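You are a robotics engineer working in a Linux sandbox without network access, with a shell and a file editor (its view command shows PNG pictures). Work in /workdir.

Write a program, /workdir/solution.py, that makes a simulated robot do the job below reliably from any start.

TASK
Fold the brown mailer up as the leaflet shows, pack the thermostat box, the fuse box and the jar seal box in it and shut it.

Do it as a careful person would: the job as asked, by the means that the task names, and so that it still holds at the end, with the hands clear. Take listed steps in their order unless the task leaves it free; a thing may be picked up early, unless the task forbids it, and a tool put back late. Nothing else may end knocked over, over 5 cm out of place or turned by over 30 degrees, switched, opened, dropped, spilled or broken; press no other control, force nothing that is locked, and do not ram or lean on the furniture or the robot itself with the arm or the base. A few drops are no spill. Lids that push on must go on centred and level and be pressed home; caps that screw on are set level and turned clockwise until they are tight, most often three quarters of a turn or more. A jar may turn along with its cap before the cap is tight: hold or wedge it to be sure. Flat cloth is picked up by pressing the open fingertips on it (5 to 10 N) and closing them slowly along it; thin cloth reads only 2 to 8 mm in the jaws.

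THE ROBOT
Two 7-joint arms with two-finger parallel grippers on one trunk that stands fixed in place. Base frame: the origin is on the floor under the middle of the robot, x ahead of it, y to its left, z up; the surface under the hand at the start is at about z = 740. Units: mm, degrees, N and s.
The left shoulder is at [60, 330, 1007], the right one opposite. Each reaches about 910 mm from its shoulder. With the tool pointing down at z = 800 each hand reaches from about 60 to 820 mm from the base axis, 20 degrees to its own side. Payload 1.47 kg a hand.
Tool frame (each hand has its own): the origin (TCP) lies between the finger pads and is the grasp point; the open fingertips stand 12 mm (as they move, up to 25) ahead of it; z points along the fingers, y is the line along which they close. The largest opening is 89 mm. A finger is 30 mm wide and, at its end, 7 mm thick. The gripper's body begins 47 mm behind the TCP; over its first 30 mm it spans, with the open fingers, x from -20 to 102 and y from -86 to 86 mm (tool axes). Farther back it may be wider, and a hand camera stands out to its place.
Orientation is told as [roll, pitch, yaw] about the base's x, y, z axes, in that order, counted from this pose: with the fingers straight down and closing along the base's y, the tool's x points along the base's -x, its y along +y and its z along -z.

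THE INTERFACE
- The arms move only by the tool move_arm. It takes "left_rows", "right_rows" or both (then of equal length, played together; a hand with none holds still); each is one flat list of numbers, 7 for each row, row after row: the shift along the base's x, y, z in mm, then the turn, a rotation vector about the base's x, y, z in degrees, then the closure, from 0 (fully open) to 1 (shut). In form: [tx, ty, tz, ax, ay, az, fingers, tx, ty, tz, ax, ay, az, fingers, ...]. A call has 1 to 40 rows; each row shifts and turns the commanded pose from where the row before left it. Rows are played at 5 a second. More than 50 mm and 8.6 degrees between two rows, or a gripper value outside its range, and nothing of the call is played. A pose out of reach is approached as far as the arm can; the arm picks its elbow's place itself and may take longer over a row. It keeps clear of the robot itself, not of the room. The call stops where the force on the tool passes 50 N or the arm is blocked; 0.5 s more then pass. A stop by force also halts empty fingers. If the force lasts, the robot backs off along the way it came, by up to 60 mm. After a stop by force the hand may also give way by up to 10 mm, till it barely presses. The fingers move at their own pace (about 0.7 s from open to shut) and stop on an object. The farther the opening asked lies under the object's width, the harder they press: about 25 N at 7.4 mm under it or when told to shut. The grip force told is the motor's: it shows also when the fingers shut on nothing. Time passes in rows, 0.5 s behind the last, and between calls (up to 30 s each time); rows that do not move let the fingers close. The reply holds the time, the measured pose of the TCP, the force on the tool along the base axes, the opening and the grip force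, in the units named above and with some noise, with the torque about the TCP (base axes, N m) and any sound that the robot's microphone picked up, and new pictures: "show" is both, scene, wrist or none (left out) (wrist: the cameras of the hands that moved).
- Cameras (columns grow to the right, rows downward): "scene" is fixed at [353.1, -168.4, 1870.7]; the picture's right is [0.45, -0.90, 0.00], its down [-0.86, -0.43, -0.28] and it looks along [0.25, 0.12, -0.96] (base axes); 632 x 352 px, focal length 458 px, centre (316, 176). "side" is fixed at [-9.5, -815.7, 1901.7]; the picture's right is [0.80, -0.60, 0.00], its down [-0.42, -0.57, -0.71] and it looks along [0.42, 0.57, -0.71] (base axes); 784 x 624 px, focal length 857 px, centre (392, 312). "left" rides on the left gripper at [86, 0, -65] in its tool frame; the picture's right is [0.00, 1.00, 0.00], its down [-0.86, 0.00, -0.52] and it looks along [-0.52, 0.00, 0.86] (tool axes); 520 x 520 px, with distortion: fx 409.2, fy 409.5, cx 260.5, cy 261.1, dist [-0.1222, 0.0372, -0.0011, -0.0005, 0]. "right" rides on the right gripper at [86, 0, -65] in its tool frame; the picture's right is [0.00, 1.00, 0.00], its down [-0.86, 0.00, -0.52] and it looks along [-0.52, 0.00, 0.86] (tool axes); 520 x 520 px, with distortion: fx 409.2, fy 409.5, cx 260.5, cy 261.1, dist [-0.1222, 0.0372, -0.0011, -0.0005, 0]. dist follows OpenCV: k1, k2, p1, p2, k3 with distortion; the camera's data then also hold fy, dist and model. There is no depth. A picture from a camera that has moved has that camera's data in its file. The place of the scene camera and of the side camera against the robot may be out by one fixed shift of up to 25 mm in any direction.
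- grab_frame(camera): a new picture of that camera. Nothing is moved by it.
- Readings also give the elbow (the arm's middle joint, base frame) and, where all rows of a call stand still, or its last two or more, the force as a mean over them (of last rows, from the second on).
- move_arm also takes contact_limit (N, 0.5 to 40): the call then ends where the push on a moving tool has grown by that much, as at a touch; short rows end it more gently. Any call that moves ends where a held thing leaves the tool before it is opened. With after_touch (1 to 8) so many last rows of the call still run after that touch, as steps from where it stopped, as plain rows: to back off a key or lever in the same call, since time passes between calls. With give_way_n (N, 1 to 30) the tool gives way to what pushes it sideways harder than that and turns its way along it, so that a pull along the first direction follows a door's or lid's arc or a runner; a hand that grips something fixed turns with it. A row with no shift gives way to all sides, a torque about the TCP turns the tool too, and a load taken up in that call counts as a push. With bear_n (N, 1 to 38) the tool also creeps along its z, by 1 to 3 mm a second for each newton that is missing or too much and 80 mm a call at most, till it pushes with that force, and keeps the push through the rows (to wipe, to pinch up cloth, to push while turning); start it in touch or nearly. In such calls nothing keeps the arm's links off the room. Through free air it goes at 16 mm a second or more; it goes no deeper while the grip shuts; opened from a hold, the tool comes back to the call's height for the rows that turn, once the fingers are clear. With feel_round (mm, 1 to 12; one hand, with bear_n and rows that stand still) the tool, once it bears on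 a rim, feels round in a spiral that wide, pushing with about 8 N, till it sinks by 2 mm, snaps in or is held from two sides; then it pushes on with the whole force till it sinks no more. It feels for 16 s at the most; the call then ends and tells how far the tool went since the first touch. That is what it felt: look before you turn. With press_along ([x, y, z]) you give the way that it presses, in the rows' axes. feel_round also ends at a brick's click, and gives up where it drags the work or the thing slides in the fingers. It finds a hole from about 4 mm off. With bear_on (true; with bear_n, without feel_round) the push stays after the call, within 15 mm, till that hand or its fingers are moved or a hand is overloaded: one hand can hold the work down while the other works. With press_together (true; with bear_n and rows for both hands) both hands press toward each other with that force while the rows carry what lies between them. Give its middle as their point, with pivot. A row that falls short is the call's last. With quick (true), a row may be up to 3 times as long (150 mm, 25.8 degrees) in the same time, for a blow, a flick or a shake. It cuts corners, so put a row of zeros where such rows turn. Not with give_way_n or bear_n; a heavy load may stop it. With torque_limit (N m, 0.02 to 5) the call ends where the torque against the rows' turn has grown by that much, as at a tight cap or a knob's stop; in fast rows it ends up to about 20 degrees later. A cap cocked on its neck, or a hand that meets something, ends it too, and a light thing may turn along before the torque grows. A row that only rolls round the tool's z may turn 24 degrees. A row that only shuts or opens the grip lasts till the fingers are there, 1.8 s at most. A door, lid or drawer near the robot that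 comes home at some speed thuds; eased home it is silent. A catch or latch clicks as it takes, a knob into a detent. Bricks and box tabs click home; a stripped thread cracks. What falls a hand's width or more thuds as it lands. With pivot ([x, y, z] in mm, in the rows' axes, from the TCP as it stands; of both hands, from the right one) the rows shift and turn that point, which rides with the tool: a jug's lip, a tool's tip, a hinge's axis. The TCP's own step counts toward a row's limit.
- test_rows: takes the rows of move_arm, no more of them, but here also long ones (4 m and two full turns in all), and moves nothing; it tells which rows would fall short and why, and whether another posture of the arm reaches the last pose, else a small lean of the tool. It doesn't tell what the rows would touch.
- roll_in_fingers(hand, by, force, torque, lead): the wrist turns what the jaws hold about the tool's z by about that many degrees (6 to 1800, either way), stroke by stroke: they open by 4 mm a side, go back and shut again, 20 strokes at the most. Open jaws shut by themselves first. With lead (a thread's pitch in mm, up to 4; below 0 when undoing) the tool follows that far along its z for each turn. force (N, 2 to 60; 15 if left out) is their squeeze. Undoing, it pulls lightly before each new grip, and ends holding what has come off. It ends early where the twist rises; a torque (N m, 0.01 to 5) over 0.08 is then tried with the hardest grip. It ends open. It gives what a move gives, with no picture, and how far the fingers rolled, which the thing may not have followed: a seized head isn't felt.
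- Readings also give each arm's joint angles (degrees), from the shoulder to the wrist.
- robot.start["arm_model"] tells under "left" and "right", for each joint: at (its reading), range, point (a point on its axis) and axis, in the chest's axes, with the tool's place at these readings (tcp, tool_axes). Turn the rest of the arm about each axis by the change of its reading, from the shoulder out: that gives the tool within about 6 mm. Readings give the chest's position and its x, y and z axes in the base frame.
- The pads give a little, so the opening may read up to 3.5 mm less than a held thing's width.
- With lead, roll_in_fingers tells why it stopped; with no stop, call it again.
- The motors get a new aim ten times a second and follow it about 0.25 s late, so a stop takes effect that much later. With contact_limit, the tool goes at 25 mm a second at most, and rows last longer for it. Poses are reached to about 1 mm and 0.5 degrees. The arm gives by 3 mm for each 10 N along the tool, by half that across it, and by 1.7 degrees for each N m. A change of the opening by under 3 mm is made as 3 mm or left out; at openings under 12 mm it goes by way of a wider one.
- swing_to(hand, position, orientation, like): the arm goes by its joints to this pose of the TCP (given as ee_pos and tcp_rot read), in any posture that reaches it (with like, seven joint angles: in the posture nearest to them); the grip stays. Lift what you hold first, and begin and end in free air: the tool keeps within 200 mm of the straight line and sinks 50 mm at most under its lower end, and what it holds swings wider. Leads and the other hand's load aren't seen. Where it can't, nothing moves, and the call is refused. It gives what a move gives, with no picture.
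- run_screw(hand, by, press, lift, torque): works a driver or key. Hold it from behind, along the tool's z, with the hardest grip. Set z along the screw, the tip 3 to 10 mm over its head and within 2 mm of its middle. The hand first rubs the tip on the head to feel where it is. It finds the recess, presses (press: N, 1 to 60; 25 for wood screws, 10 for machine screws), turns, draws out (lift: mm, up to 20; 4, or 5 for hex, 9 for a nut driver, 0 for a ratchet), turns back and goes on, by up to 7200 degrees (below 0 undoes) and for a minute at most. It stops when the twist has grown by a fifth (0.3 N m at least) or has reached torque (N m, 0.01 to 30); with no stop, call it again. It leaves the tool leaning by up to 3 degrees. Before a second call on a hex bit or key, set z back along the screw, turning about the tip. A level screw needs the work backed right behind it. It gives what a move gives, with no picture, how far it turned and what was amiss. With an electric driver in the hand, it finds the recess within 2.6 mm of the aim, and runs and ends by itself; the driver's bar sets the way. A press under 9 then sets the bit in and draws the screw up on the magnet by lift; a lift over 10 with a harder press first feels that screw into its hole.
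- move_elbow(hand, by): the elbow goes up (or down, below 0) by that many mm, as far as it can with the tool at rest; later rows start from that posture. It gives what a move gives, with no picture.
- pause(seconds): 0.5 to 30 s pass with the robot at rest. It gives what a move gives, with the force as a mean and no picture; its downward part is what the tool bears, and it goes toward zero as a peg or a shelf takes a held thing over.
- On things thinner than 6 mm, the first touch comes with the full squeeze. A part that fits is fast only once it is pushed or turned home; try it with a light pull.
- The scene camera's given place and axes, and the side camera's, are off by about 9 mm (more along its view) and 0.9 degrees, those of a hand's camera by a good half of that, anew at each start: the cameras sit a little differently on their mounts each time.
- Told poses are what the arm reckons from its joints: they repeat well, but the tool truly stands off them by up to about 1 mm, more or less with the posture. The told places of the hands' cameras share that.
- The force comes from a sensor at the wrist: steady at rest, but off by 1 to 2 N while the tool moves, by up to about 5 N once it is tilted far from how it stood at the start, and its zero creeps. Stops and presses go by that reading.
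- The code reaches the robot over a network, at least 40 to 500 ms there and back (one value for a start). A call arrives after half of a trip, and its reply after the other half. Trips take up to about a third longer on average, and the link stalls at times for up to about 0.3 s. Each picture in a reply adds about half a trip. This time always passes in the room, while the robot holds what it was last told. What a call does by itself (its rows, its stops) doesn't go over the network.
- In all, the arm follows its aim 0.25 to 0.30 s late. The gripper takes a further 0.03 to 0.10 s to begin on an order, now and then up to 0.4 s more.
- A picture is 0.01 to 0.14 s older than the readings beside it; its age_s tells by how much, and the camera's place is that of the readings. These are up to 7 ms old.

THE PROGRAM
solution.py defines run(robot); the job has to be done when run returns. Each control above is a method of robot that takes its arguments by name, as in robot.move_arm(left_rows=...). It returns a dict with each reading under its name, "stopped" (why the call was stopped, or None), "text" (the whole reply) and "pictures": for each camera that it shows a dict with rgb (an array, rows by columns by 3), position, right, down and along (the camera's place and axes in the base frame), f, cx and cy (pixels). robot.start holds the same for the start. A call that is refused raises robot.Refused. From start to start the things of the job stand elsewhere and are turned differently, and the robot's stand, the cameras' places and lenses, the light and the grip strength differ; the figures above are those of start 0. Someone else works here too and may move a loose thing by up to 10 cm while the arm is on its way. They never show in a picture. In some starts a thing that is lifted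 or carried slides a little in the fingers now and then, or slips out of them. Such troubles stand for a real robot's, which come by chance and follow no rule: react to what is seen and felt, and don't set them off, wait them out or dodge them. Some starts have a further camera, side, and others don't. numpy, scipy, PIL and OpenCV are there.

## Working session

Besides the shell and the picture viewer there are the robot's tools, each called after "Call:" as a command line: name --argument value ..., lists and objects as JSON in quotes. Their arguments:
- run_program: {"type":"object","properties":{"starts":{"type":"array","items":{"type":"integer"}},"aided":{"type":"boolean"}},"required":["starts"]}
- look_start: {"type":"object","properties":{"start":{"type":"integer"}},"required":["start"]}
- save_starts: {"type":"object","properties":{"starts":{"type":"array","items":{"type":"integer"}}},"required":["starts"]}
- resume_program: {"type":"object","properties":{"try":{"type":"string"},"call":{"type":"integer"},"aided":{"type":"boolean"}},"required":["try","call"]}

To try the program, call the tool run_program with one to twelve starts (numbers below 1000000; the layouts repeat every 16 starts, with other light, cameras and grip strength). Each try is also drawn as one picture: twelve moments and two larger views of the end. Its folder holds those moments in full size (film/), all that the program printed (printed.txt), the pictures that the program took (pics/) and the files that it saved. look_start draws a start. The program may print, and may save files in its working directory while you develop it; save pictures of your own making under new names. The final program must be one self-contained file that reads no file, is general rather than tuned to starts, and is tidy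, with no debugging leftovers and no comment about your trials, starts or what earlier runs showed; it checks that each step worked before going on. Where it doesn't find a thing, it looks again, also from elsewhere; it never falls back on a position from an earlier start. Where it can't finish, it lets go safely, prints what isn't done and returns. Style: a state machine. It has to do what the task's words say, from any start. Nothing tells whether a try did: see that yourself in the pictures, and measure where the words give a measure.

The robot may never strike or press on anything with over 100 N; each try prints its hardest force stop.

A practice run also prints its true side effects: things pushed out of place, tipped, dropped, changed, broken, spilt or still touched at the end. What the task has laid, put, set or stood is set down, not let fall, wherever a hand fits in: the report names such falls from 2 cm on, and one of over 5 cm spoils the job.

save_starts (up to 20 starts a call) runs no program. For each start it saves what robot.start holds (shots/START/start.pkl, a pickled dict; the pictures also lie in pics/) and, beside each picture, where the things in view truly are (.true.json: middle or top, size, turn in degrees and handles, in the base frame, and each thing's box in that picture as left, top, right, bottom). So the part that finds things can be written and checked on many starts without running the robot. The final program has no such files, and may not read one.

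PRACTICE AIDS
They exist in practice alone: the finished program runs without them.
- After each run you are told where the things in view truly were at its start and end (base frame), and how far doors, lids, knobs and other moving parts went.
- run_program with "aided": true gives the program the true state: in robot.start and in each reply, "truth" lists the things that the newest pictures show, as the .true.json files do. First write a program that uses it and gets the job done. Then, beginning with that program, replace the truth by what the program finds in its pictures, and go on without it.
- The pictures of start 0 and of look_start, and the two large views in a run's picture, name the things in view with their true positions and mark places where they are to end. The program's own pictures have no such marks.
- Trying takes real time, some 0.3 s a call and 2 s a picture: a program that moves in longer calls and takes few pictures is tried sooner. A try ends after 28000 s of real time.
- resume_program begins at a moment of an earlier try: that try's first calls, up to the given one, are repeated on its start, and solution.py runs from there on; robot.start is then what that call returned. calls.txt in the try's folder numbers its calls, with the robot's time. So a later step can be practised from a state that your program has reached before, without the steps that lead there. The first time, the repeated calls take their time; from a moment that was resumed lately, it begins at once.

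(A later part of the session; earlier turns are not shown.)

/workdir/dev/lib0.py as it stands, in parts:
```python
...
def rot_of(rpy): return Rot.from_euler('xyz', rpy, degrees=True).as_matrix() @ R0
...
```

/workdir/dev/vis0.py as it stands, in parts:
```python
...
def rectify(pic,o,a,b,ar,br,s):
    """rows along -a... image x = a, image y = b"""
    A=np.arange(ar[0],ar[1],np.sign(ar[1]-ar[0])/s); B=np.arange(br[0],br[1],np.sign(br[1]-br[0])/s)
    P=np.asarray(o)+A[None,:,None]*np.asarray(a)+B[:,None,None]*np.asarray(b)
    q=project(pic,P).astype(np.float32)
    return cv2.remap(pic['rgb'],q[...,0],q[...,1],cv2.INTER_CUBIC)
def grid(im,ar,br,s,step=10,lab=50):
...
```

View /workdir/v/a.png

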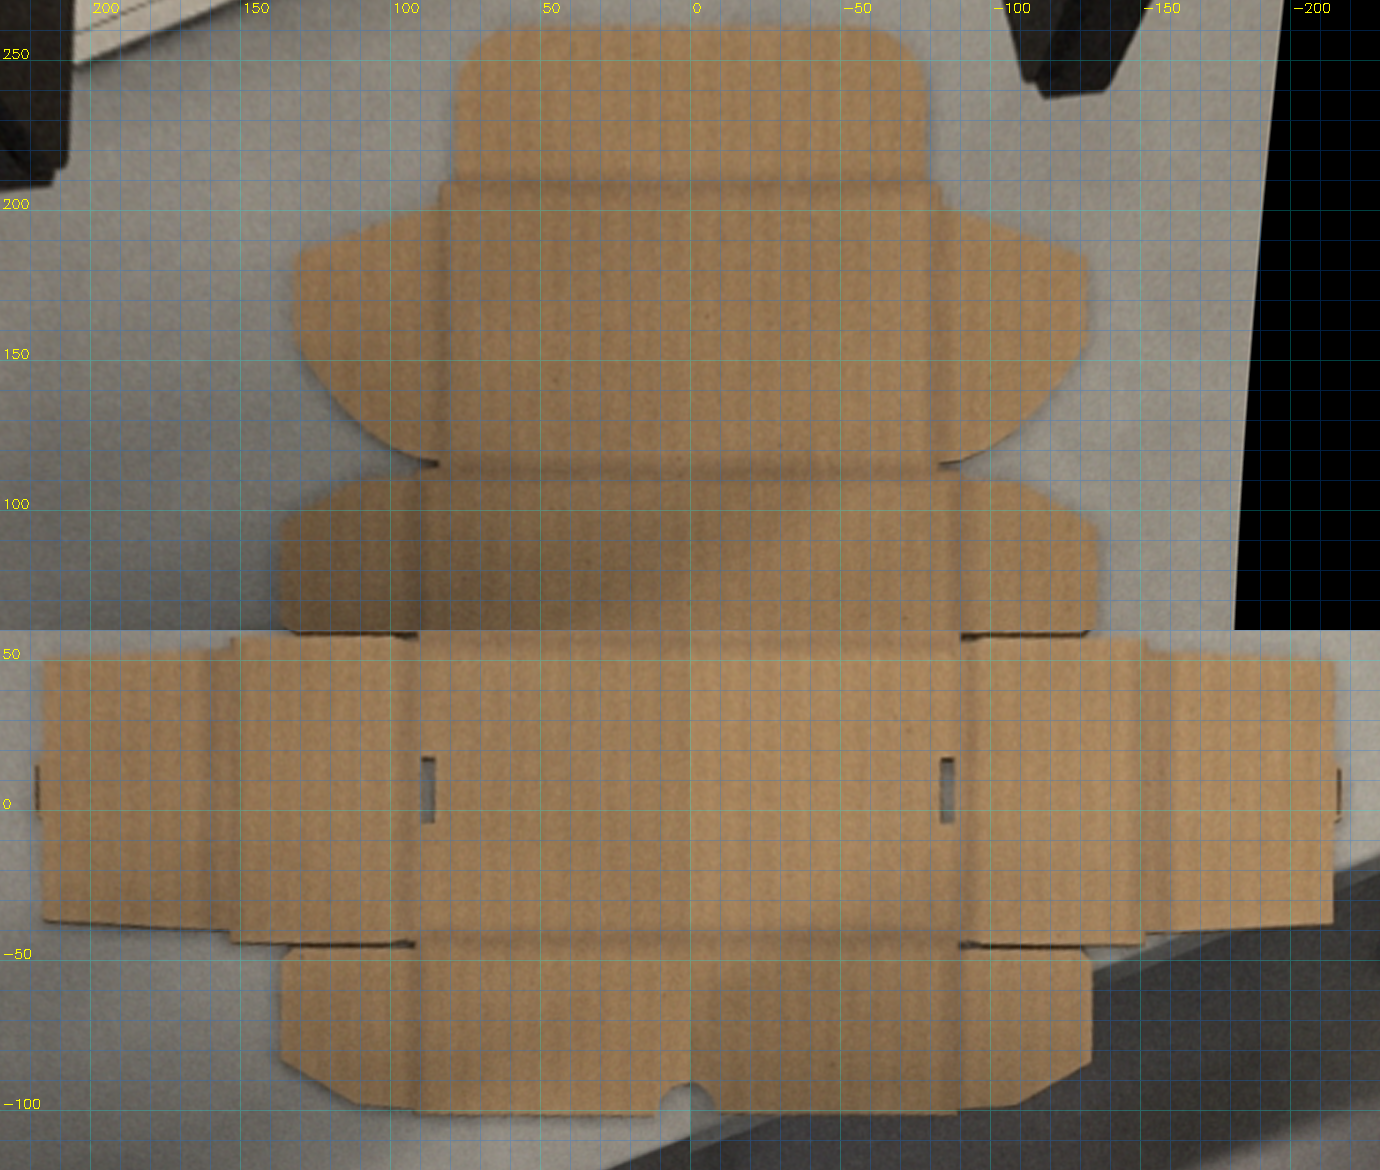

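Call:
run_program --starts '[12]'

```text
start 12: the program ran to its end; ended at 56 s after 46 calls; force stops 0; side effects: none; picture: runs/003_start12/film.png
truly, at the start (base frame, mm): brown mailer middle [536.0, 133.0, 741.0], turned -89.0 degrees; thermostat box middle [552.0, -220.0, 758.0], turned 2.0 degrees; brown mailer inside top [540.0, 133.0, 743.0], turned -89.0 degrees; fuse box middle [554.0, -299.0, 758.0], turned 2.0 degrees; jar seal box middle [556.0, -379.0, 758.0], turned 2.0 degrees; brown mailer front wall middle [458.0, 131.0, 741.0], turned to -0.0 degrees (shut 90.0, open 0.0); brown mailer right front ear middle [461.0, 20.0, 741.0], turned to -0.0 degrees (shut 90.0, open 0.0); brown mailer right outer wall middle [538.0, 10.0, 741.0], turned to -0.0 degrees (shut 90.0, open 0.0); brown mailer right wall top middle [539.0, -22.0, 741.0], turned to -0.0 degrees (shut 90.0, open 0.0); brown mailer left front ear middle [457.0, 242.0, 741.0], turned to -0.0 degrees (shut 90.0, open 0.0); spares order board middle [554.0, -304.0, 745.0], turned 2.0 degrees; brown mailer right inner wall middle [539.0, -54.0, 741.0], turned to 0.0 degrees (shut 90.0, open 0.0); brown mailer back wall middle [614.0, 134.0, 741.0], turned to -0.0 degrees (shut 90.0, open 0.0); brown mailer right back ear middle [614.0, 23.0, 741.0], turned to 0.0 degrees (shut 90.0, open 0.0); brown mailer left outer wall middle [534.0, 255.0, 741.0], turned to -0.0 degrees (shut 90.0, open 0.0); brown mailer left wall top middle [533.0, 287.0, 741.0], turned to -0.0 degrees (shut 90.0, open 0.0)
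truly, at the end (base frame, mm): brown mailer middle [536.0, 133.0, 741.0], turned -89.0 degrees; thermostat box middle [552.0, -220.0, 758.0], turned 2.0 degrees; brown mailer inside top [540.0, 133.0, 743.0], turned -89.0 degrees; fuse box middle [554.0, -299.0, 758.0], turned 2.0 degrees; jar seal box middle [556.0, -379.0, 758.0], turned 2.0 degrees; brown mailer right front ear middle [461.0, 20.0, 741.0], turned to -0.0 degrees (shut 90.0, open 0.0); brown mailer front wall middle [458.0, 131.0, 741.0], turned to -0.0 degrees (shut 90.0, open 0.0); brown mailer right inner wall middle [539.0, -54.0, 741.0], turned to 0.0 degrees (shut 90.0, open 0.0); brown mailer right wall top middle [539.0, -22.0, 741.0], turned to -0.0 degrees (shut 90.0, open 0.0); brown mailer right outer wall middle [538.0, 10.0, 741.0], turned to -0.0 degrees (shut 90.0, open 0.0); brown mailer left front ear middle [457.0, 242.0, 741.0], turned to -0.0 degrees (shut 90.0, open 0.0); brown mailer back wall middle [614.0, 134.0, 741.0], turned to -0.0 degrees (shut 90.0, open 0.0); brown mailer left outer wall middle [534.0, 255.0, 741.0], turned to -0.0 degrees (shut 90.0, open 0.0); brown mailer right back ear middle [614.0, 23.0, 741.0], turned to 0.0 degrees (shut 90.0, open 0.0); brown mailer left wall top middle [533.0, 287.0, 741.0], turned to -0.0 degrees (shut 90.0, open 0.0); brown mailer left back ear middle [610.0, 245.0, 741.0], turned to 0.0 degrees (shut 90.0, open 0.0)
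truly, parts that move: brown mailer front wall turns from 90 (shut) to 0 (open) degrees: -0 at the start, -0 to -0 on the way, -0 at the end; brown mailer right front ear turns from 90 (shut) to 0 (open) degrees: -0 at the start, -0 to -0 on the way, -0 at the end; brown mailer right outer wall turns from 90 (shut) to 0 (open) degrees: -0 at the start, -0 to -0 on the way, -0 at the end; brown mailer right wall top turns from 90 (shut) to 0 (open) degrees: -0 at the start, -0 to -0 on the way, -0 at the end; brown mailer left front ear turns from 90 (shut) to 0 (open) degrees: -0 at the start, -0 to -0 on the way, -0 at the end; brown mailer right inner wall turns from 90 (shut) to 0 (open) degrees: 0 at the start, 0 to 0 on the way, 0 at the end; brown mailer back wall turns from 90 (shut) to 0 (open) degrees: -0 at the start, -0 to -0 on the way, -0 at the end; brown mailer right back ear turns from 90 (shut) to 0 (open) degrees: 0 at the start, 0 to 0 on the way, 0 at the end
time_s: 7.8
left_ee_pos: [440.0, 100.2, 1000.1]
left_tcp_rot: [-90.1, 0.0, -31.0]
left_wrist_force: [-1.8, 4.9, -4.1]
left_moment: [-0.59, 0.32, 0.6]
left_finger_gap: 88.7
left_grasp_force: 0.1
left_joint angles: [-4.5, 25.1, 4.2, 110.9, 65.1, 110.3, 130.0]
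left_elbow: [231.1, 340.0, 1250.1]
right_ee_pos: [399.9, -200.7, 950.0]
right_tcp_rot: [0.0, 0.0, 0.0]
right_wrist_force: [0.1, 0.1, -0.3]
right_moment: [-0.02, 0.01, 0.0]
right_finger_gap: 88.7
right_grasp_force: 0.1
right_joint angles: [93.2, -45.1, -60.3, 136.5, -39.8, 74.3, -125.3]
right_elbow: [116.0, -516.0, 1232.0]
chest position: [-0.0, 0.1, 1007.1]
chest axes: [[1.0, 0.0, 0.0], [0.0, 1.0, 0.0], [0.0, 0.0, 1.0]]
```

```bash
cd /workdir; python3 -c "
import sys; sys.path.insert(0,'dev')
from vis0 import *
from lib0 import *
import pickle
P=pickle.load(open('runs/003_start12/look1.pkl','rb'))
ims=[]
for i in (2,3,4,5):
    pic,p,r,g=P[i]; R=rot_of(r); print(p,r,g)
    a=R[:,0] if i<3 else R[:,1]
    im=rectify(pic,p,a,R[:,2],(-130,130),(-260,50),2.4)
    im=(255*(im/255.)**0.6).astype(np.uint8)
    ims.append(grid(im,(-130,130),(-260,50),2.4))
cv2.imwrite('v/a.png',np.vstack([np.hstack(ims[:2]),np.hstack(ims[2:])])[:,:,::-1])
"
```

```text
[399.9, -200.7, 950.0] [0.0, 0.0, 0.0] 0.0
[400.4, -200.5, 950.0] [-0.2, -0.2, -89.8] 88.7
[400.4, -200.5, 950.0] [-0.2, -0.2, -89.8] 44.4
[400.4, -200.5, 950.0] [-0.2, -0.2, -89.8] 0.0
```

View /workdir/v/a.png

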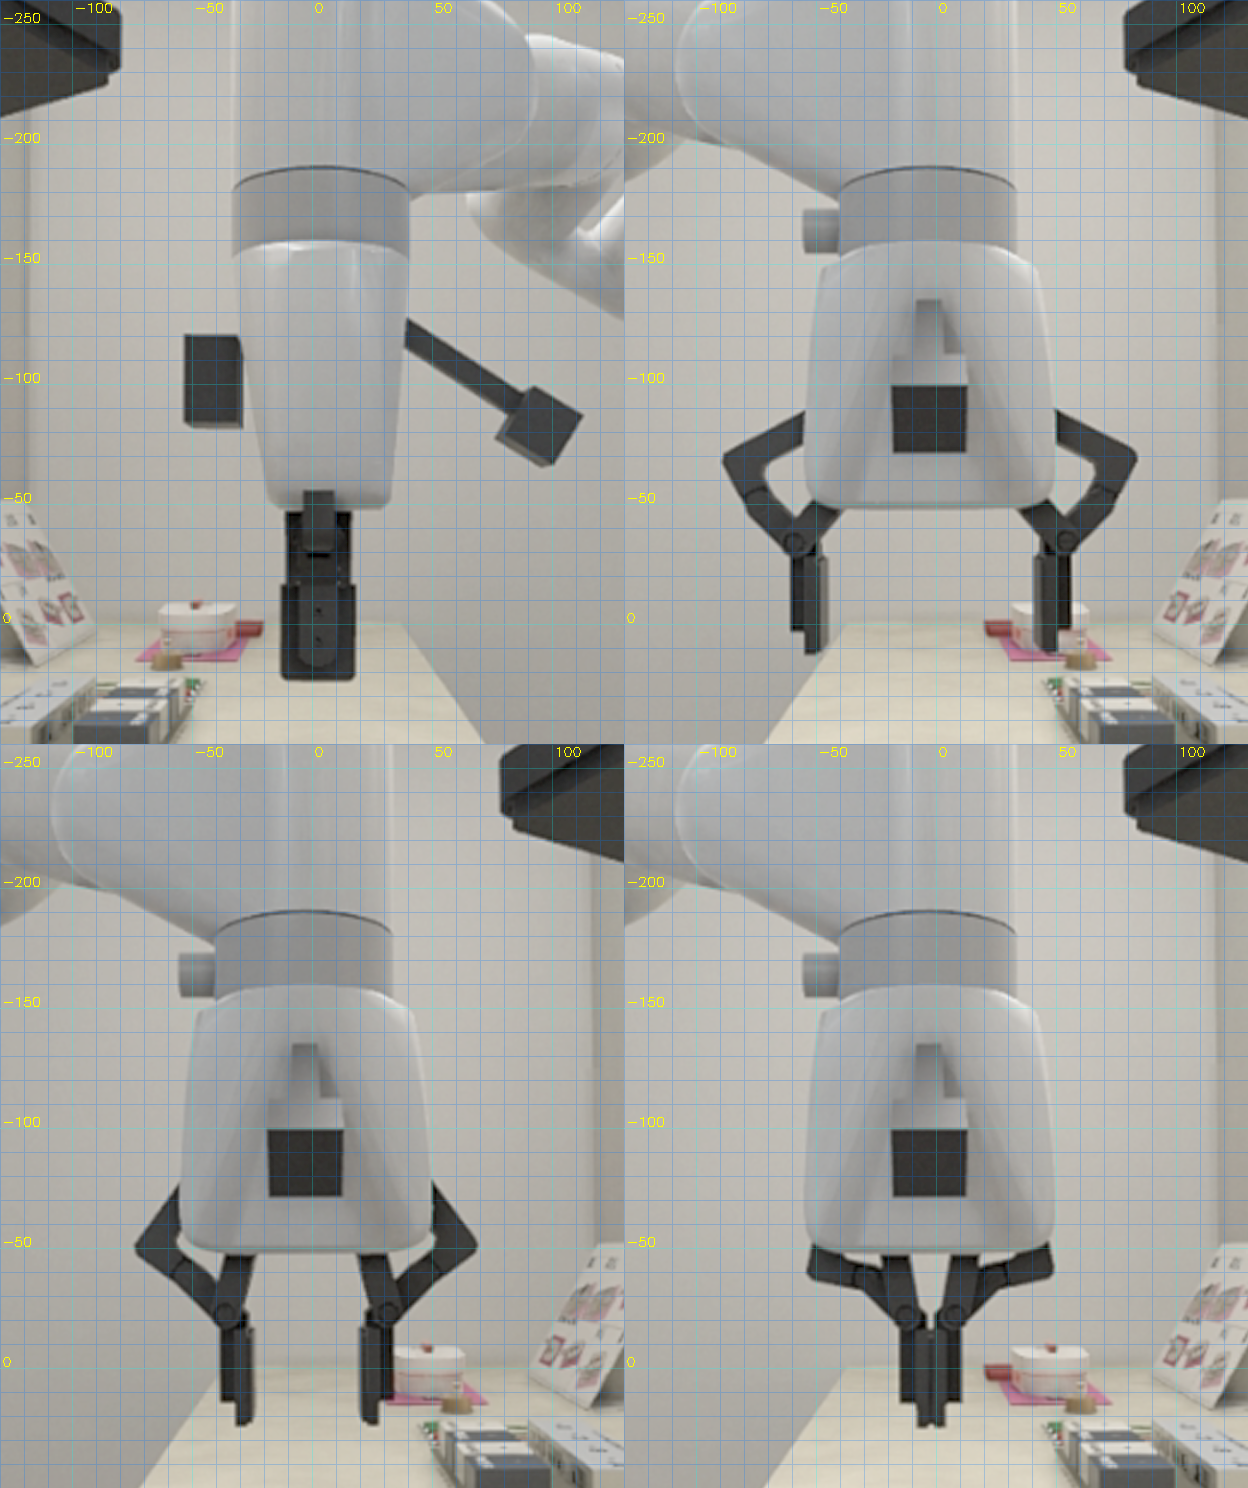

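```bash
cd /workdir
cat > dev/kin.py <<'EOF'
import numpy as np, pickle
from scipy.spatial.transform import Rotation as Rot
def rodr(a,t):
    K=np.array([[0,-a[2],a[1]],[a[2],0,-a[0]],[-a[1],a[0],0]]); return np.eye(3)+np.sin(t)*K+(1-np.cos(t))*K@K
class Kin:
    def __init__(s,start,h):
        m=start['arm_model'][h]; o=np.array(start['chest position'])
        s.at=np.array(m['at']); s.lim=np.array(m['range']); s.pt=np.array(m['point'])+o
        s.ax=np.array(m['axis']); s.ax/=np.linalg.norm(s.ax,axis=1)[:,None]
        s.tcp=np.array(m['tcp'])+o; s.Rt=np.array(m['tool_axes']).T
    def fk(s,q):
        R=np.eye(3); t=np.zeros(3); P=[];A=[]
        for i in range(7):
            P.append(R@s.pt[i]+t); A.append(R@s.ax[i])
            Q=rodr(s.ax[i],np.radians(q[i]-s.at[i])); t=t+R@(s.pt[i]-Q@s.pt[i]); R=R@Q
        return R@s.tcp+t,R@s.Rt,np.array(P),np.array(A)
    def ik(s,p,R,q0,it=60,up=0.0):
        q=np.array(q0,float)
        for k in range(it):
            p1,R1,P,A=s.fk(q)
            e=np.r_[(p-p1)/300,Rot.from_matrix(R@R1.T).as_rotvec()]
            if np.linalg.norm(e)<1e-4: break
            J=np.vstack([np.cross(A,p1-P).T/300,A.T])
            dq=J.T@np.linalg.solve(J@J.T+1e-3*np.eye(6),e)
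            q=np.clip(q+np.degrees(dq*min(1,0.3/np.abs(dq).max())),s.lim[:,0],s.lim[:,1])
        p1,R1,P,A=s.fk(q)
        return q,np.linalg.norm(p-p1),np.degrees(Rot.from_matrix(R@R1.T).magnitude())
EOF
python3 -c "
import sys; sys.path.insert(0,'dev')
from kin import *; from lib0 import *
np.set_printoptions(precision=1,suppress=True,linewidth=200)
s=pickle.load(open('shots/3/start.pkl','rb'))
for h in('left','right'):
    k=Kin(s,h); print(h,k.at); p,R,P,A=k.fk(np.zeros(7)); print(p,R,P,A,sep='\n')
k=Kin(s,'right')
# max horizontal reach from the shoulder of a tip at z=745 vs lean away from the shoulder
for lean in (-20,-10,0,10,20,30,45,60):
    q=k.at.copy(); best=0
    for r in range(500,1050,10):
        R=rot_of((0,-lean,0)); p=np.array([60+r,-330,745.])-24.5*R[:,2]
        q,e,a=k.ik(p,R,q,200)
        if e<1 and a<.5: best=r
    print(lean,best)
for i in range(16):
    s=pickle.load(open(f'shots/{i}/start.pkl','rb')); print(i,s['left_joint angles'],s['right_joint angles'])
"
```

```text
left [  39.2  -16.5  -14.7  122.3   -4.3   73.7 -153.7]
[ -41.   330.1 1889.2]
[[-1. -0. -0.]
 [ 0. -1.  0.]
 [-0.  0.  1.]]
[[  60.1  330.1 1006.9]
 [  60.1  330.1 1006.9]
 [  60.1  330.1 1299.9]
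 [ 112.6  330.1 1299.9]
 [  35.1  330.2 1642.5]
 [  35.1  330.2 1642.5]
 [ -41.   330.1 1739.4]]
[[ 0.  0. -1.]
 [-0.  1.  0.]
 [ 0.  0. -1.]
 [ 0.  1. -0.]
 [ 0. -0. -1.]
 [ 0.  1. -0.]
 [ 0. -0. -1.]]
right [  82.8  -27.3  -47.9  115.5  -20.1   83.9 -139.4]
[ -40.8 -329.8 1889.2]
[[-1. -0.  0.]
 [ 0. -1. -0.]
 [ 0. -0.  1.]]
[[  60.1 -329.9 1006.9]
 [  60.1 -329.9 1006.9]
 [  60.1 -329.9 1299.9]
 [ 112.6 -329.9 1299.9]
 [  35.2 -329.9 1642.4]
 [  35.2 -329.9 1642.4]
 [ -40.8 -329.8 1739.4]]
[[ 0.  0.  1.]
 [ 0.  1.  0.]
 [ 0.  0.  1.]
 [ 0.  1. -0.]
 [ 0.  0.  1.]
 [ 0.  1.  0.]
 [ 0. -0.  1.]]
-20 620
-10 670
0 720
10 770
20 810
30 840
45 880
60 890
0 [39.6, -13.7, -13.9, 121.8, -3.4, 71.6, -152.8] [-57.3, -15.3, 7.0, 122.2, 1.9, 73.0, 128.9]
1 [37.7, -20.6, -15.0, 119.5, -5.3, 80.5, -155.5] [-27.7, 7.6, -15.1, 98.8, 2.1, 73.9, 136.7]
2 [81.2, -26.1, -60.5, 127.1, -24.3, 68.4, -147.0] [81.9, -30.7, -48.8, 122.4, -23.0, 79.8, -138.3]
3 [39.2, -16.5, -14.7, 122.3, -4.3, 73.7, -153.7] [82.8, -27.3, -47.9, 115.5, -20.1, 83.9, -139.4]
4 [35.8, -25.9, -15.8, 122.7, -6.9, 82.4, -157.5] [83.3, -19.7, -51.7, 122.6, -16.3, 70.7, -141.1]
5 [39.8, -9.9, -12.7, 123.0, -2.4, 66.6, -151.8] [-60.4, 34.2, 89.3, 106.9, -35.5, 75.8, -141.2]
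6 [37.1, -24.1, -16.5, 127.5, -6.9, 75.8, -156.3] [82.8, -23.2, -50.4, 121.3, -18.3, 74.8, -140.2]
7 [41.1, -8.0, -11.9, 111.6, -1.7, 76.3, -150.3] [82.4, -27.9, -47.1, 114.6, -20.3, 85.5, -139.6]
8 [38.8, -17.9, -14.8, 119.8, -4.6, 77.6, -154.3] [-36.0, 7.8, -3.2, 101.8, 0.4, 70.6, 140.7]
9 [37.2, -22.7, -15.6, 122.0, -6.0, 80.0, -156.2] [42.1, -7.6, -13.2, 118.3, -1.9, 69.1, -150.4]
10 [39.4, -11.4, -13.2, 124.6, -3.0, 66.6, -152.5] [79.5, -33.4, -46.1, 121.4, -23.6, 83.8, -138.7]
11 [57.9, -24.5, -37.4, 126.4, -15.2, 74.0, -152.7] [40.7, -12.6, -1.9, 114.6, -0.6, 78.3, -141.6]
12 [28.8, -2.9, 2.8, 107.6, 0.1, 75.3, -148.3] [88.4, -48.2, -52.1, 121.8, -36.0, 92.2, -133.7]
13 [94.3, -26.2, -69.8, 119.0, -25.8, 72.4, -145.0] [-12.0, 8.4, -29.4, 99.3, 4.3, 73.4, 137.6]
14 [37.0, -24.4, -16.5, 127.2, -6.9, 76.4, -156.5] [-27.2, 7.6, -15.1, 98.9, 2.1, 73.8, 137.2]
15 [39.7, -13.7, -13.4, 113.6, -3.2, 79.8, -152.8] [77.0, -31.4, -64.0, 124.4, -29.4, 72.9, -153.9]
```

```bash
cd /workdir; cat > dev/lib1.py <<'EOF'
import numpy as np, cv2, time, pickle
from scipy.spatial.transform import Rotation as Rot
np.set_printoptions(precision=1,suppress=True,linewidth=200)
R0 = np.diag([-1.0, 1.0, -1.0])
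def rot_of(rpy): return Rot.from_euler('xyz', rpy, degrees=True).as_matrix() @ R0
def rpy_of(R): return Rot.from_matrix(R @ R0.T).as_euler('xyz', degrees=True)
def rv(axis, deg):
    axis=np.asarray(axis,float); return Rot.from_rotvec(axis/np.linalg.norm(axis)*np.radians(deg)).as_matrix()
X,Y,Z=np.eye(3)
def cs(a): return np.cos(np.radians(a)),np.sin(np.radians(a))
def ori(yaw,toward=0,lean=0):
    c,s=cs(toward); return rv((-s,c,0),lean)@rv(Z,yaw)@R0
def tipz(g): return np.interp(g,[0,.25,.5,.75,1],[12,19,23,24.8,24.5])
SHORT={'front wall':'F','back wall':'B','right front ear':'eRF','left front ear':'eLF','right back ear':'eRB','left back ear':'eLB','right outer wall':'RO','right wall top':'RT','right inner wall':'RI','left outer wall':'LO','left wall top':'LT','left inner wall':'LI','lid':'LID','right lid wing':'wR','left lid wing':'wL'}
class Bot:
    def __init__(s, robot):
        s.r=robot; s.last=robot.start; s.p={};s.R={};s.g={}
        for h in('left','right'): s.sync(h); s.g[h]=float(np.clip(1-robot.start[h+'_finger_gap']/88.7,0,1))
        s.o=np.zeros(3); s.F=np.eye(3)
    def sync(s,h):
        s.p[h]=np.array(s.last[h+'_ee_pos'],float); s.R[h]=rot_of(s.last[h+'_tcp_rot'])
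    def truth(s,show=True,cams=('scene','side')):
        T={}
        for c in cams:
            r=s.r.grab_frame(camera=c)
            for t in r['truth']: T[t['name']]=t
        s.T=T
        if 'brown mailer' in T:
            m=T['brown mailer']; msg=f"[{m['centre']} {m['yaw']} t{m['tilt']}] "
        else: msg=''
        if show: print('   TRUTH',msg+' '.join(f"{SHORT.get(n[13:],n[13:])}={t['now']:.0f}" for n,t in sorted(T.items()) if 'now' in t and abs(t['now'])>0.5))
        return T
    def frame(s,T=None):
        T=T or {t['name']:t for t in s.r.start['truth']}
        m=T['brown mailer']; s.o=np.array([*m['centre'][:2],740.]); s.F=rv(Z,m['yaw']+90)
    def tcp(s,tip,R,g):
        R=s.F@R; return s.o+s.F@np.asarray(tip,float)-tipz(g)*R[:,2],R
    def tip(s,h):
        R=rot_of(s.last[h+'_tcp_rot']); return s.F.T@(np.array(s.last[h+'_ee_pos'])+tipz(s.g[h])*R[:,2]-s.o)
    def force(s,h): return s.F.T@np.array(s.last[h+'_wrist_force'])
    def rep(s,h,tag=''):
        extra=[l for l in s.last['text'].split('\n') if not l.startswith(('left_','right_','time_s','chest','truth')) and 'joints allow' not in l]
        print(f"{tag} t={s.last['time_s']} {h[0]} tip",s.tip(h),'F',s.force(h),'gap',s.last[h+'_finger_gap'],extra or '')
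    def rows(s,h,way,step,turn=8):
        out=[];p,R,g=s.p[h],s.R[h],s.g[h]
        for (p2,R2,g2) in way:
            w=Rot.from_matrix(R2@R.T).as_rotvec(degrees=True)
            n=int(max(1,np.ceil(np.linalg.norm(p2-p)/step),np.ceil(np.linalg.norm(w)/turn)))
            out+=[[*((p2-p)/n),*(w/n),float(np.clip(g2,0,1))]]*n
            p,R,g=p2,R2,g2
        return out,(p,R,g)
    def path(s,h,way,step=45,tag='',hold=0,**kw):
        """way: list of (tip,R,g) in the blank frame"""
        way=[(*s.tcp(t,R,g),g) for t,R,g in way]
        rows,end=s.rows(h,way,step); rows+=[[0]*6+[end[2]]]*hold
        for i in range(0,len(rows),40):
            s.last=s.r.move_arm(**{h+'_rows':[float(x) for r in rows[i:i+40] for x in r]},**kw)
            if s.last['stopped']: break
        s.p[h],s.R[h],s.g[h]=end
        if s.last['stopped'] or 'bear_n' in kw or 'out of reach' in s.last['text']: s.sync(h)
        s.rep(h,tag)
        return s.last
    def go(s,h,tip,R,g,**kw): return s.path(h,[(tip,R,g)],**kw)
    def by(s,h,d,g=None,**kw):
        R=s.F.T@s.R[h]; g=s.g[h] if g is None else g
        t=s.F.T@(s.p[h]+tipz(s.g[h])*s.R[h][:,2]-s.o)
        return s.go(h,t+np.asarray(d,float),R,g,**kw)
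    def swing(s,h,tip,R,like=None):
        p,R=s.tcp(tip,R,s.g[h]); kw={'like':list(like)} if like is not None else {}
        s.last=s.r.swing_to(hand=h,position=[float(x) for x in p],orientation=[float(x) for x in rpy_of(R)],**kw); s.p[h],s.R[h]=p,R; s.rep(h,'swing'); print(s.last[h+'_joint angles'])
    def pin(s,h,u,v,R,n=12):
        s.go(h,(u,v,40),R,1); s.go(h,(u,v,12),R,1)
        s.go(h,(u,v,-3),R,1,step=2,contact_limit=3,tag='touch')
        s.by(h,(0,0,0),hold=5,bear_n=n,bear_on=True,press_along=[0,0,-1],tag='pin')
EOF
cat dev/lib1.py > solution.py; cat >> solution.py <<'EOF'
def run(robot):
    b=Bot(robot); b.frame()
    b.go('right',(0,-125,150),ori(0,-90,20),1)
    b.pin('right',0,-125,ori(0,-90,20))
    R=ori(90)
    b.go('left',(-122,40,150),R,1)
    b.go('left',(-80,40,15),R,1)
    b.go('left',(-80,40,-3),R,1,step=1,contact_limit=2,tag='card top')
    b.go('left',(-80,40,15),R,1)
    b.go('left',(-122,40,15),R,1)
    b.go('left',(-122,40,-2),R,1,step=1,contact_limit=2,tag='table?')
    b.go('left',(-122,40,0.5),R,1)
    b.go('left',(-108,40,0.5),R,1,step=1,contact_limit=2,tag='edge')
    b.rep('right')
    for k in range(4):
        b.by('left',(0,0,8),step=1,bear_n=4,press_along=list(b.F@X),tag='lift')
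        b.truth()
    b.by('left',(-25,0,0)); b.truth()
    robot.pause(seconds=10); b.truth()
EOF
```

```text
(no output)
```

Call:
run_program --starts '[12]' --aided true

```text
start 12: the program ran to its end; ended at 54 s after 31 calls; force stops 0; side effects: parcel right side is still touched; picture: runs/004_start12/film.png
truly, at the start (base frame, mm): brown mailer middle [536.0, 133.0, 741.0], turned -89.0 degrees; thermostat box middle [552.0, -220.0, 758.0], turned 2.0 degrees; brown mailer inside top [540.0, 133.0, 743.0], turned -89.0 degrees; fuse box middle [554.0, -299.0, 758.0], turned 2.0 degrees; jar seal box middle [556.0, -379.0, 758.0], turned 2.0 degrees; brown mailer front wall middle [458.0, 131.0, 741.0], turned to -0.0 degrees (shut 90.0, open 0.0); brown mailer right front ear middle [461.0, 20.0, 741.0], turned to -0.0 degrees (shut 90.0, open 0.0); brown mailer right outer wall middle [538.0, 10.0, 741.0], turned to -0.0 degrees (shut 90.0, open 0.0); brown mailer right wall top middle [539.0, -22.0, 741.0], turned to -0.0 degrees (shut 90.0, open 0.0); brown mailer left front ear middle [457.0, 242.0, 741.0], turned to -0.0 degrees (shut 90.0, open 0.0); spares order board middle [554.0, -304.0, 745.0], turned 2.0 degrees; brown mailer right inner wall middle [539.0, -54.0, 741.0], turned to 0.0 degrees (shut 90.0, open 0.0); brown mailer back wall middle [614.0, 134.0, 741.0], turned to -0.0 degrees (shut 90.0, open 0.0); brown mailer right back ear middle [614.0, 23.0, 741.0], turned to 0.0 degrees (shut 90.0, open 0.0); brown mailer left outer wall middle [534.0, 255.0, 741.0], turned to -0.0 degrees (shut 90.0, open 0.0); brown mailer left wall top middle [533.0, 287.0, 741.0], turned to -0.0 degrees (shut 90.0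, open 0.0)
truly, at the end (base frame, mm): brown mailer middle [537.0, 134.0, 741.0], turned -89.0 degrees; thermostat box middle [552.0, -220.0, 758.0], turned 2.0 degrees; brown mailer inside top [541.0, 134.0, 743.0], turned -89.0 degrees; fuse box middle [554.0, -299.0, 758.0], turned 2.0 degrees; jar seal box middle [556.0, -379.0, 758.0], turned 2.0 degrees; brown mailer right outer wall middle [539.0, 11.0, 741.0], turned to -0.0 degrees (shut 90.0, open 0.0); brown mailer right wall top middle [540.0, -21.0, 741.0], turned to 0.1 degrees (shut 90.0, open 0.0); brown mailer right inner wall middle [540.0, -53.0, 742.0], turned to -0.0 degrees (shut 90.0, open 0.0); brown mailer front wall middle [459.0, 132.0, 741.0], turned to -0.0 degrees (shut 90.0, open 0.0); brown mailer right back ear middle [615.0, 24.0, 742.0], turned to 0.0 degrees (shut 90.0, open 0.0); brown mailer right front ear middle [462.0, 21.0, 742.0], turned to 0.0 degrees (shut 90.0, open 0.0); brown mailer left front ear middle [458.0, 243.0, 742.0], turned to 0.0 degrees (shut 90.0, open 0.0); brown mailer left outer wall middle [535.0, 256.0, 742.0], turned to -0.0 degrees (shut 90.0, open 0.0); brown mailer left wall top middle [534.0, 289.0, 741.0], turned to -0.0 degrees (shut 90.0, open 0.0); brown mailer back wall middle [615.0, 135.0, 741.0], turned to 0.0 degrees (shut 90.0, open 0.0); brown mailer right lid wing middle [693.0, 33.0, 742.0], turned to 0.0 degrees (shut 90.0, open 0.0)
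truly, parts that move: brown mailer front wall turns from 90 (shut) to 0 (open) degrees: -0 at the start, -0 to -0 on the way, -0 at the end; brown mailer right front ear turns from 90 (shut) to 0 (open) degrees: -0 at the start, -0 to -0 on the way, 0 at the end; brown mailer right outer wall turns from 90 (shut) to 0 (open) degrees: -0 at the start, -0 to -0 on the way, -0 at the end; brown mailer right wall top turns from 90 (shut) to 0 (open) degrees: -0 at the start, -0 to 0.1 on the way, 0.1 at the end; brown mailer left front ear turns from 90 (shut) to 0 (open) degrees: -0 at the start, -0 to -0 on the way, 0 at the end; brown mailer right inner wall turns from 90 (shut) to 0 (open) degrees: 0 at the start, 0 to 0 on the way, -0 at the end; brown mailer back wall turns from 90 (shut) to 0 (open) degrees: -0 at the start, -0 to -0 on the way, 0 at the end; brown mailer right back ear turns from 90 (shut) to 0 (open) degrees: 0 at the start, 0 to 0 on the way, 0 at the end
 t=2.3 r tip [   0.4 -125.2  151. ] F [ 0.7 -0.  -0.3] gap 0.0 
 t=3.8 r tip [  -0.4 -125.    40. ] F [ 0.6  0.3 -0.6] gap 0.0 
 t=5.0 r tip [   0.1 -124.9   11.9] F [ 0.4 -0.1 -0.4] gap 0.0 
touch t=7.0 r tip [   0.3 -124.9    4.9] F [0.9 0.3 0.4] gap 0.0 ["stopped in row 6 (right hand): the force on the tool changed by as much as was asked; the commanded pose now lies on the row's line, as far along as the tool got"]
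pin t=9.0 r tip [   1.  -124.     3.9] F [-2.1 -2.4 12.4] gap 0.0 
 t=12.1 l tip [-121.6   40.   150.9] F [ 0.1 -0.4  0.8] gap 0.0 
 t=13.7 l tip [-79.   39.6  15.7] F [0.6 0.5 0.3] gap 0.0 
card top t=17.4 l tip [-79.9  39.8   2.7] F [-0.1  0.6  0.3] gap 0.0 ["stopped in row 15 (left hand): the force on the tool changed by as much as was asked; the commanded pose now lies on the row's line, as far along as the tool got"]
 t=18.4 l tip [-79.8  40.6  15.3] F [ 0.   0.4 -0.2] gap 0.0 
 t=19.4 l tip [-121.7   40.6   15.5] F [ 0.1 -0.   0.2] gap 0.0 
table? t=23.6 l tip [-121.8   40.2   -2. ] F [0.4 0.5 0.3] gap 0.0 
 t=24.6 l tip [-120.9   40.4    0.5] F [ 0.3  0.3 -0.1] gap 0.0 
edge t=27.7 l tip [-112.1   40.     1.3] F [1.3 0.6 1.9] gap 0.0 ["stopped in row 12 (left hand): the force on the tool changed by as much as was asked; the commanded pose now lies on the row's line, as far along as the tool got"]
 t=27.7 r tip [   1.2 -123.8    3.9] F [-1.9 -2.2 11.7] gap 0.0 ["stopped in row 12 (left hand): the force on the tool changed by as much as was asked; the commanded pose now lies on the row's line, as far along as the tool got"]
lift t=30.2 l tip [-101.3   40.3    8.1] F [0.3 0.5 0.1] gap 0.0 
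   TRUTH [[537.0, 134.0, 742.0] -89.0 t0] 
lift t=33.3 l tip [-87.2  39.8  16.4] F [0.3 0.2 0.1] gap 0.0 
   TRUTH [[537.0, 134.0, 742.0] -89.0 t0] 
lift t=36.5 l tip [-72.8  40.2  24.4] F [-0.3  0.1  0.2] gap 0.0 
   TRUTH [[537.0, 134.0, 742.0] -89.0 t0] 
lift t=39.6 l tip [-58.6  40.5  32.4] F [0.3 0.5 0.3] gap 0.0 
   TRUTH [[537.0, 134.0, 742.0] -89.0 t0] 
 t=41.3 l tip [-83.9  40.   32.8] F [0.3 0.6 0.1] gap 0.0 
   TRUTH [[537.0, 134.0, 742.0] -89.0 t0] 
   TRUTH [[537.0, 134.0, 741.0] -89.0 t0]
```

```bash
cd /workdir; cat dev/lib1.py > solution.py; cat >> solution.py <<'EOF'
def run(robot):
    b=Bot(robot); b.frame()
    b.go('right',(0,-125,150),ori(0,-90,20),1)
    b.pin('right',0,-125,ori(0,-90,20),15)
    R=ori(90)
    b.go('left',(-122,0,150),R,1)
    b.go('left',(-122,-30,15),R,1)
    b.go('left',(-122,-30,-5),R,1,step=2,contact_limit=3,tag='table?')
    b.go('left',(-108,-30,-5),R,1,step=1,contact_limit=2,tag='edge')
    b.by('left',(0,0,0),hold=5,bear_n=3,press_along=list(b.F@X),tag='press')
    for k in range(4):
        b.by('left',(0,0,8),step=1,bear_n=3,press_along=list(b.F@X),tag='lift')
        b.truth(cams=('scene',))
    b.by('left',(-25,0,0)); b.truth(cams=('scene',))
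    robot.pause(seconds=10); b.truth(cams=('scene',))
    # left inner wall
    b.by('left',(0,0,100))
    R=ori(0)
    b.go('left',(26,230,100),R,1)
    b.go('left',(26,230,8),R,1)
    b.go('left',(26,230,-3),R,1,step=1,contact_limit=2,tag='table')
    b.by('left',(0,0,0),hold=5)
    b.by('left',(0,-15,0),step=0.5,contact_limit=4,tag='edge')
    b.by('left',(0,0,0),hold=5,bear_n=3,press_along=list(b.F@-Y),tag='press')
    for k in range(4):
        b.by('left',(0,0,8),step=1,bear_n=3,press_along=list(b.F@-Y),tag='lift')
        b.truth(cams=('side',))
    b.by('left',(0,25,0)); b.truth(cams=('side',))
EOF
```

```text
(no output)
```

Call:
run_program --starts '[12]' --aided true

```text
start 12: the program ran to its end; ended at 73 s after 39 calls; force stops 0; side effects: parcel right side is still touched; picture: runs/005_start12/film.png
truly, at the start (base frame, mm): brown mailer middle [536.0, 133.0, 741.0], turned -89.0 degrees; thermostat box middle [552.0, -220.0, 758.0], turned 2.0 degrees; brown mailer inside top [540.0, 133.0, 743.0], turned -89.0 degrees; fuse box middle [554.0, -299.0, 758.0], turned 2.0 degrees; jar seal box middle [556.0, -379.0, 758.0], turned 2.0 degrees; brown mailer front wall middle [458.0, 131.0, 741.0], turned to -0.0 degrees (shut 90.0, open 0.0); brown mailer right front ear middle [461.0, 20.0, 741.0], turned to -0.0 degrees (shut 90.0, open 0.0); brown mailer right outer wall middle [538.0, 10.0, 741.0], turned to -0.0 degrees (shut 90.0, open 0.0); brown mailer right wall top middle [539.0, -22.0, 741.0], turned to -0.0 degrees (shut 90.0, open 0.0); brown mailer left front ear middle [457.0, 242.0, 741.0], turned to -0.0 degrees (shut 90.0, open 0.0); spares order board middle [554.0, -304.0, 745.0], turned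 2.0 degrees; brown mailer right inner wall middle [539.0, -54.0, 741.0], turned to 0.0 degrees (shut 90.0, open 0.0); brown mailer back wall middle [614.0, 134.0, 741.0], turned to -0.0 degrees (shut 90.0, open 0.0); brown mailer right back ear middle [614.0, 23.0, 741.0], turned to 0.0 degrees (shut 90.0, open 0.0); brown mailer left outer wall middle [534.0, 255.0, 741.0], turned to -0.0 degrees (shut 90.0, open 0.0); brown mailer left wall top middle [533.0, 287.0, 741.0], turned to -0.0 degrees (shut 90.0, open 0.0)
truly, at the end (base frame, mm): brown mailer middle [540.0, 134.0, 742.0], turned -90.0 degrees; thermostat box middle [552.0, -220.0, 758.0], turned 2.0 degrees; brown mailer inside top [544.0, 134.0, 743.0], turned -90.0 degrees; fuse box middle [554.0, -299.0, 758.0], turned 2.0 degrees; jar seal box middle [556.0, -379.0, 758.0], turned 2.0 degrees; brown mailer right outer wall middle [540.0, 12.0, 741.0], turned to 0.1 degrees (shut 90.0, open 0.0); brown mailer right wall top middle [541.0, -21.0, 741.0], turned to 0.2 degrees (shut 90.0, open 0.0); brown mailer right inner wall middle [541.0, -52.0, 742.0], turned to -0.0 degrees (shut 90.0, open 0.0); brown mailer left inner wall middle [539.0, 321.0, 742.0], turned to 0.3 degrees (shut 90.0, open 0.0); brown mailer right back ear middle [617.0, 23.0, 742.0], turned to 1.3 degrees (shut 90.0, open 0.0); brown mailer right front ear middle [464.0, 23.0, 742.0], turned to 0.8 degrees (shut 90.0, open 0.0); brown mailer left wall top middle [539.0, 289.0, 742.0], turned to 0.2 degrees (shut 90.0, open 0.0); brown mailer left outer wall middle [539.0, 257.0, 742.0], turned to -0.3 degrees (shut 90.0, open 0.0); brown mailer left back ear middle [616.0, 246.0, 742.0], turned to -0.0 degrees (shut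 90.0, open 0.0); brown mailer front wall middle [462.0, 134.0, 742.0], turned to 0.5 degrees (shut 90.0, open 0.0); brown mailer back wall middle [618.0, 135.0, 742.0], turned to 0.0 degrees (shut 90.0, open 0.0)
truly, parts that move: brown mailer front wall turns from 90 (shut) to 0 (open) degrees: -0 at the start, -0 to 5 on the way, 0.5 at the end; brown mailer right front ear turns from 90 (shut) to 0 (open) degrees: -0 at the start, -0 to 0.8 on the way, 0.8 at the end; brown mailer right outer wall turns from 90 (shut) to 0 (open) degrees: -0 at the start, -0 to 0.6 on the way, 0.1 at the end; brown mailer right wall top turns from 90 (shut) to 0 (open) degrees: -0 at the start, -0 to 0.2 on the way, 0.2 at the end; brown mailer left front ear turns from 90 (shut) to 0 (open) degrees: -0 at the start, -0 to -0 on the way, -0 at the end; brown mailer right inner wall turns from 90 (shut) to 0 (open) degrees: 0 at the start, 0 to 0 on the way, -0 at the end; brown mailer back wall turns from 90 (shut) to 0 (open) degrees: -0 at the start, -0 to -0 on the way, 0 at the end; brown mailer right back ear turns from 90 (shut) to 0 (open) degrees: 0 at the start, 0 to 1.4 on the way, 1.3 at the end
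8   15.3] F [0.6 0.5 0.4] gap 0.0 
table? t=16.4 l tip [-122.4  -29.3   -5.1] F [0.2 0.4 0.5] gap 0.0 
edge t=19.5 l tip [-113.3  -29.7   -4.4] F [-0.1  0.2  0.1] gap 0.0 ["stopped in row 12 (left hand): the force on the tool changed by as much as was asked; the commanded pose now lies on the row's line, as far along as the tool got"]
press t=21.5 l tip [-112.4  -29.8   -4.4] F [-2.8  0.5  1.5] gap 0.0 
lift t=23.9 l tip [-110.6  -29.3    2.3] F [-2.3  1.  -1.6] gap 0.0 
   TRUTH [[538.0, 134.0, 742.0] -89.0 t1] F=5 eRB=1 RO=1
lift t=26.7 l tip [-106.2  -30.2   11.6] F [-0.2  0.7  0.2] gap 0.0 
   TRUTH [[539.0, 134.0, 742.0] -90.0 t0] eRB=1 eRF=1 wR=1
lift t=29.4 l tip [-95.9 -29.4  19.4] F [-0.1  0.5  0.1] gap 0.0 
   TRUTH [[539.0, 134.0, 742.0] -90.0 t0] eRB=1 eRF=1 wR=1
lift t=32.2 l tip [-86.  -29.8  27.2] F [0.  0.3 0. ] gap 0.0 
   TRUTH [[539.0, 134.0, 742.0] -90.0 t0] eRB=1 eRF=1 wR=1
 t=33.6 l tip [-111.4  -30.2   27. ] F [0.  0.2 0.1] gap 0.0 
   TRUTH [[539.0, 134.0, 742.0] -90.0 t0] eRB=1 eRF=1 wR=1
   TRUTH [[539.0, 134.0, 742.0] -90.0 t0] eRB=1 eRF=1 wR=1
 t=46.5 l tip [-111.6  -30.   127.5] F [0.3 0.2 0.3] gap 0.0 
 t=49.8 l tip [ 26.3 227.8 100.6] F [ 0.6 -0.1  0.1] gap 0.0 
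 t=51.2 l tip [ 25.7 229.8   7.4] F [0.9 0.3 0.4] gap 0.0 
table t=53.9 l tip [ 25.4 229.8  -0.1] F [0.1 0.5 0. ] gap 0.0 ["stopped in row 10 (left hand): the force on the tool changed by as much as was asked; the commanded pose now lies on the row's line, as far along as the tool got"]
 t=55.9 l tip [ 25.4 229.8   0. ] F [0.2 0.4 0.1] gap 0.0 
edge t=57.6 l tip [ 25.8 228.1  -0.2] F [0.1 0.2 0.2] gap 0.0 ["stopped in row 5 (left hand): the force on the tool changed by as much as was asked; the commanded pose now lies on the row's line, as far along as the tool got"]
press t=59.6 l tip [ 25.6 224.5   0.1] F [1.  2.9 0. ] gap 0.0 
lift t=62.0 l tip [ 25.7 224.1   7.8] F [-0.9  2.8  0. ] gap 0.0 
   TRUTH [[539.0, 134.0, 742.0] -90.0 t0] LI=1 LO=2 LT=2 eRB=1 eRF=1
lift t=64.8 l tip [ 25.8 223.2  16. ] F [0.4 1.7 0. ] gap 0.0 
   TRUTH [[540.0, 134.0, 742.0] -90.0 t0] LI=3 LO=4 LT=3 eRB=1 eRF=1
lift t=67.5 l tip [ 25.7 221.6  23.5] F [ 0.2  2.4 -0.1] gap 0.0 
   TRUTH [[540.0, 134.0, 742.0] -90.0 t0] LI=5 LO=6 LT=5 eRB=1 eRF=1
lift t=70.3 l tip [ 26.  219.7  32. ] F [-0.2  2.   0.1] gap 0.0 
   TRUTH [[540.0, 134.0, 742.0] -90.0 t0] LI=6 LO=8 LT=6 eRB=1 eRF=1
 t=72.3 l tip [ 25.8 243.4  31.6] F [0.2 0.4 0. ] gap 0.0 
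   TRUTH [[540.0, 134.0, 742.0] -90.0 t0] eRB=1 eRF=1
```

```bash
cd /workdir; cat dev/lib1.py > solution.py; cat >> solution.py <<'EOF'
def run(robot):
    b=Bot(robot); b.frame()
    R=ori(0)
    b.go('left',(0,0,100),R,0); b.go('left',(0,0,10),R,0)
    b.go('left',(0,0,-3),R,0,step=2,contact_limit=3,tag='touch')
    b.by('left',(0,0,0),hold=3,bear_n=8)
    t=b.tip('left')
    b.go('left',t+(-35,0,0),ori(5),0,step=4,bear_n=8,tag='drag')
    b.by('left',(0,0,100)); T=b.truth(cams=('side',)); b.frame(T)
    R=ori(180,180,45)
    b.swing('left',(-120,50,150),R)
    Rr=ori(0,-70,25)
    b.go('right',(25,-60,150),Rr,1)
    b.pin('right',25,-60,Rr,15)
    def at(th,r=47):
        c,s=cs(th); E=np.array([-49-r*c-1.4*s,30,1.4+r*s-1.4*c]); return (E-15*R[:,0],R,1)
    b.go('left',(-140,30,50),R,1); b.go('left',(-135,30,-25),R,1); b.go('left',*at(-15),step=5)
    now=-15
    for th in (10,20,30,45,60,90,110,130):
        b.path('left',[at(a) for a in np.arange(now+5,th+1,5)],hold=4,tag=f'to {th}')
        b.truth(cams=('side',))
        back=max(th-70,-15)
        b.path('left',[at(a) for a in np.arange(th-10,back-1,-10)],hold=4,tag='back'); now=np.arange(th-10,back-1,-10)[-1]
        b.truth(cams=('side',))
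    b.by('left',(-40,0,0))
    robot.pause(seconds=20); b.truth(cams=('side',))
    robot.pause(seconds=30); b.truth(cams=('side',))
EOF
```

```text
(no output)
```

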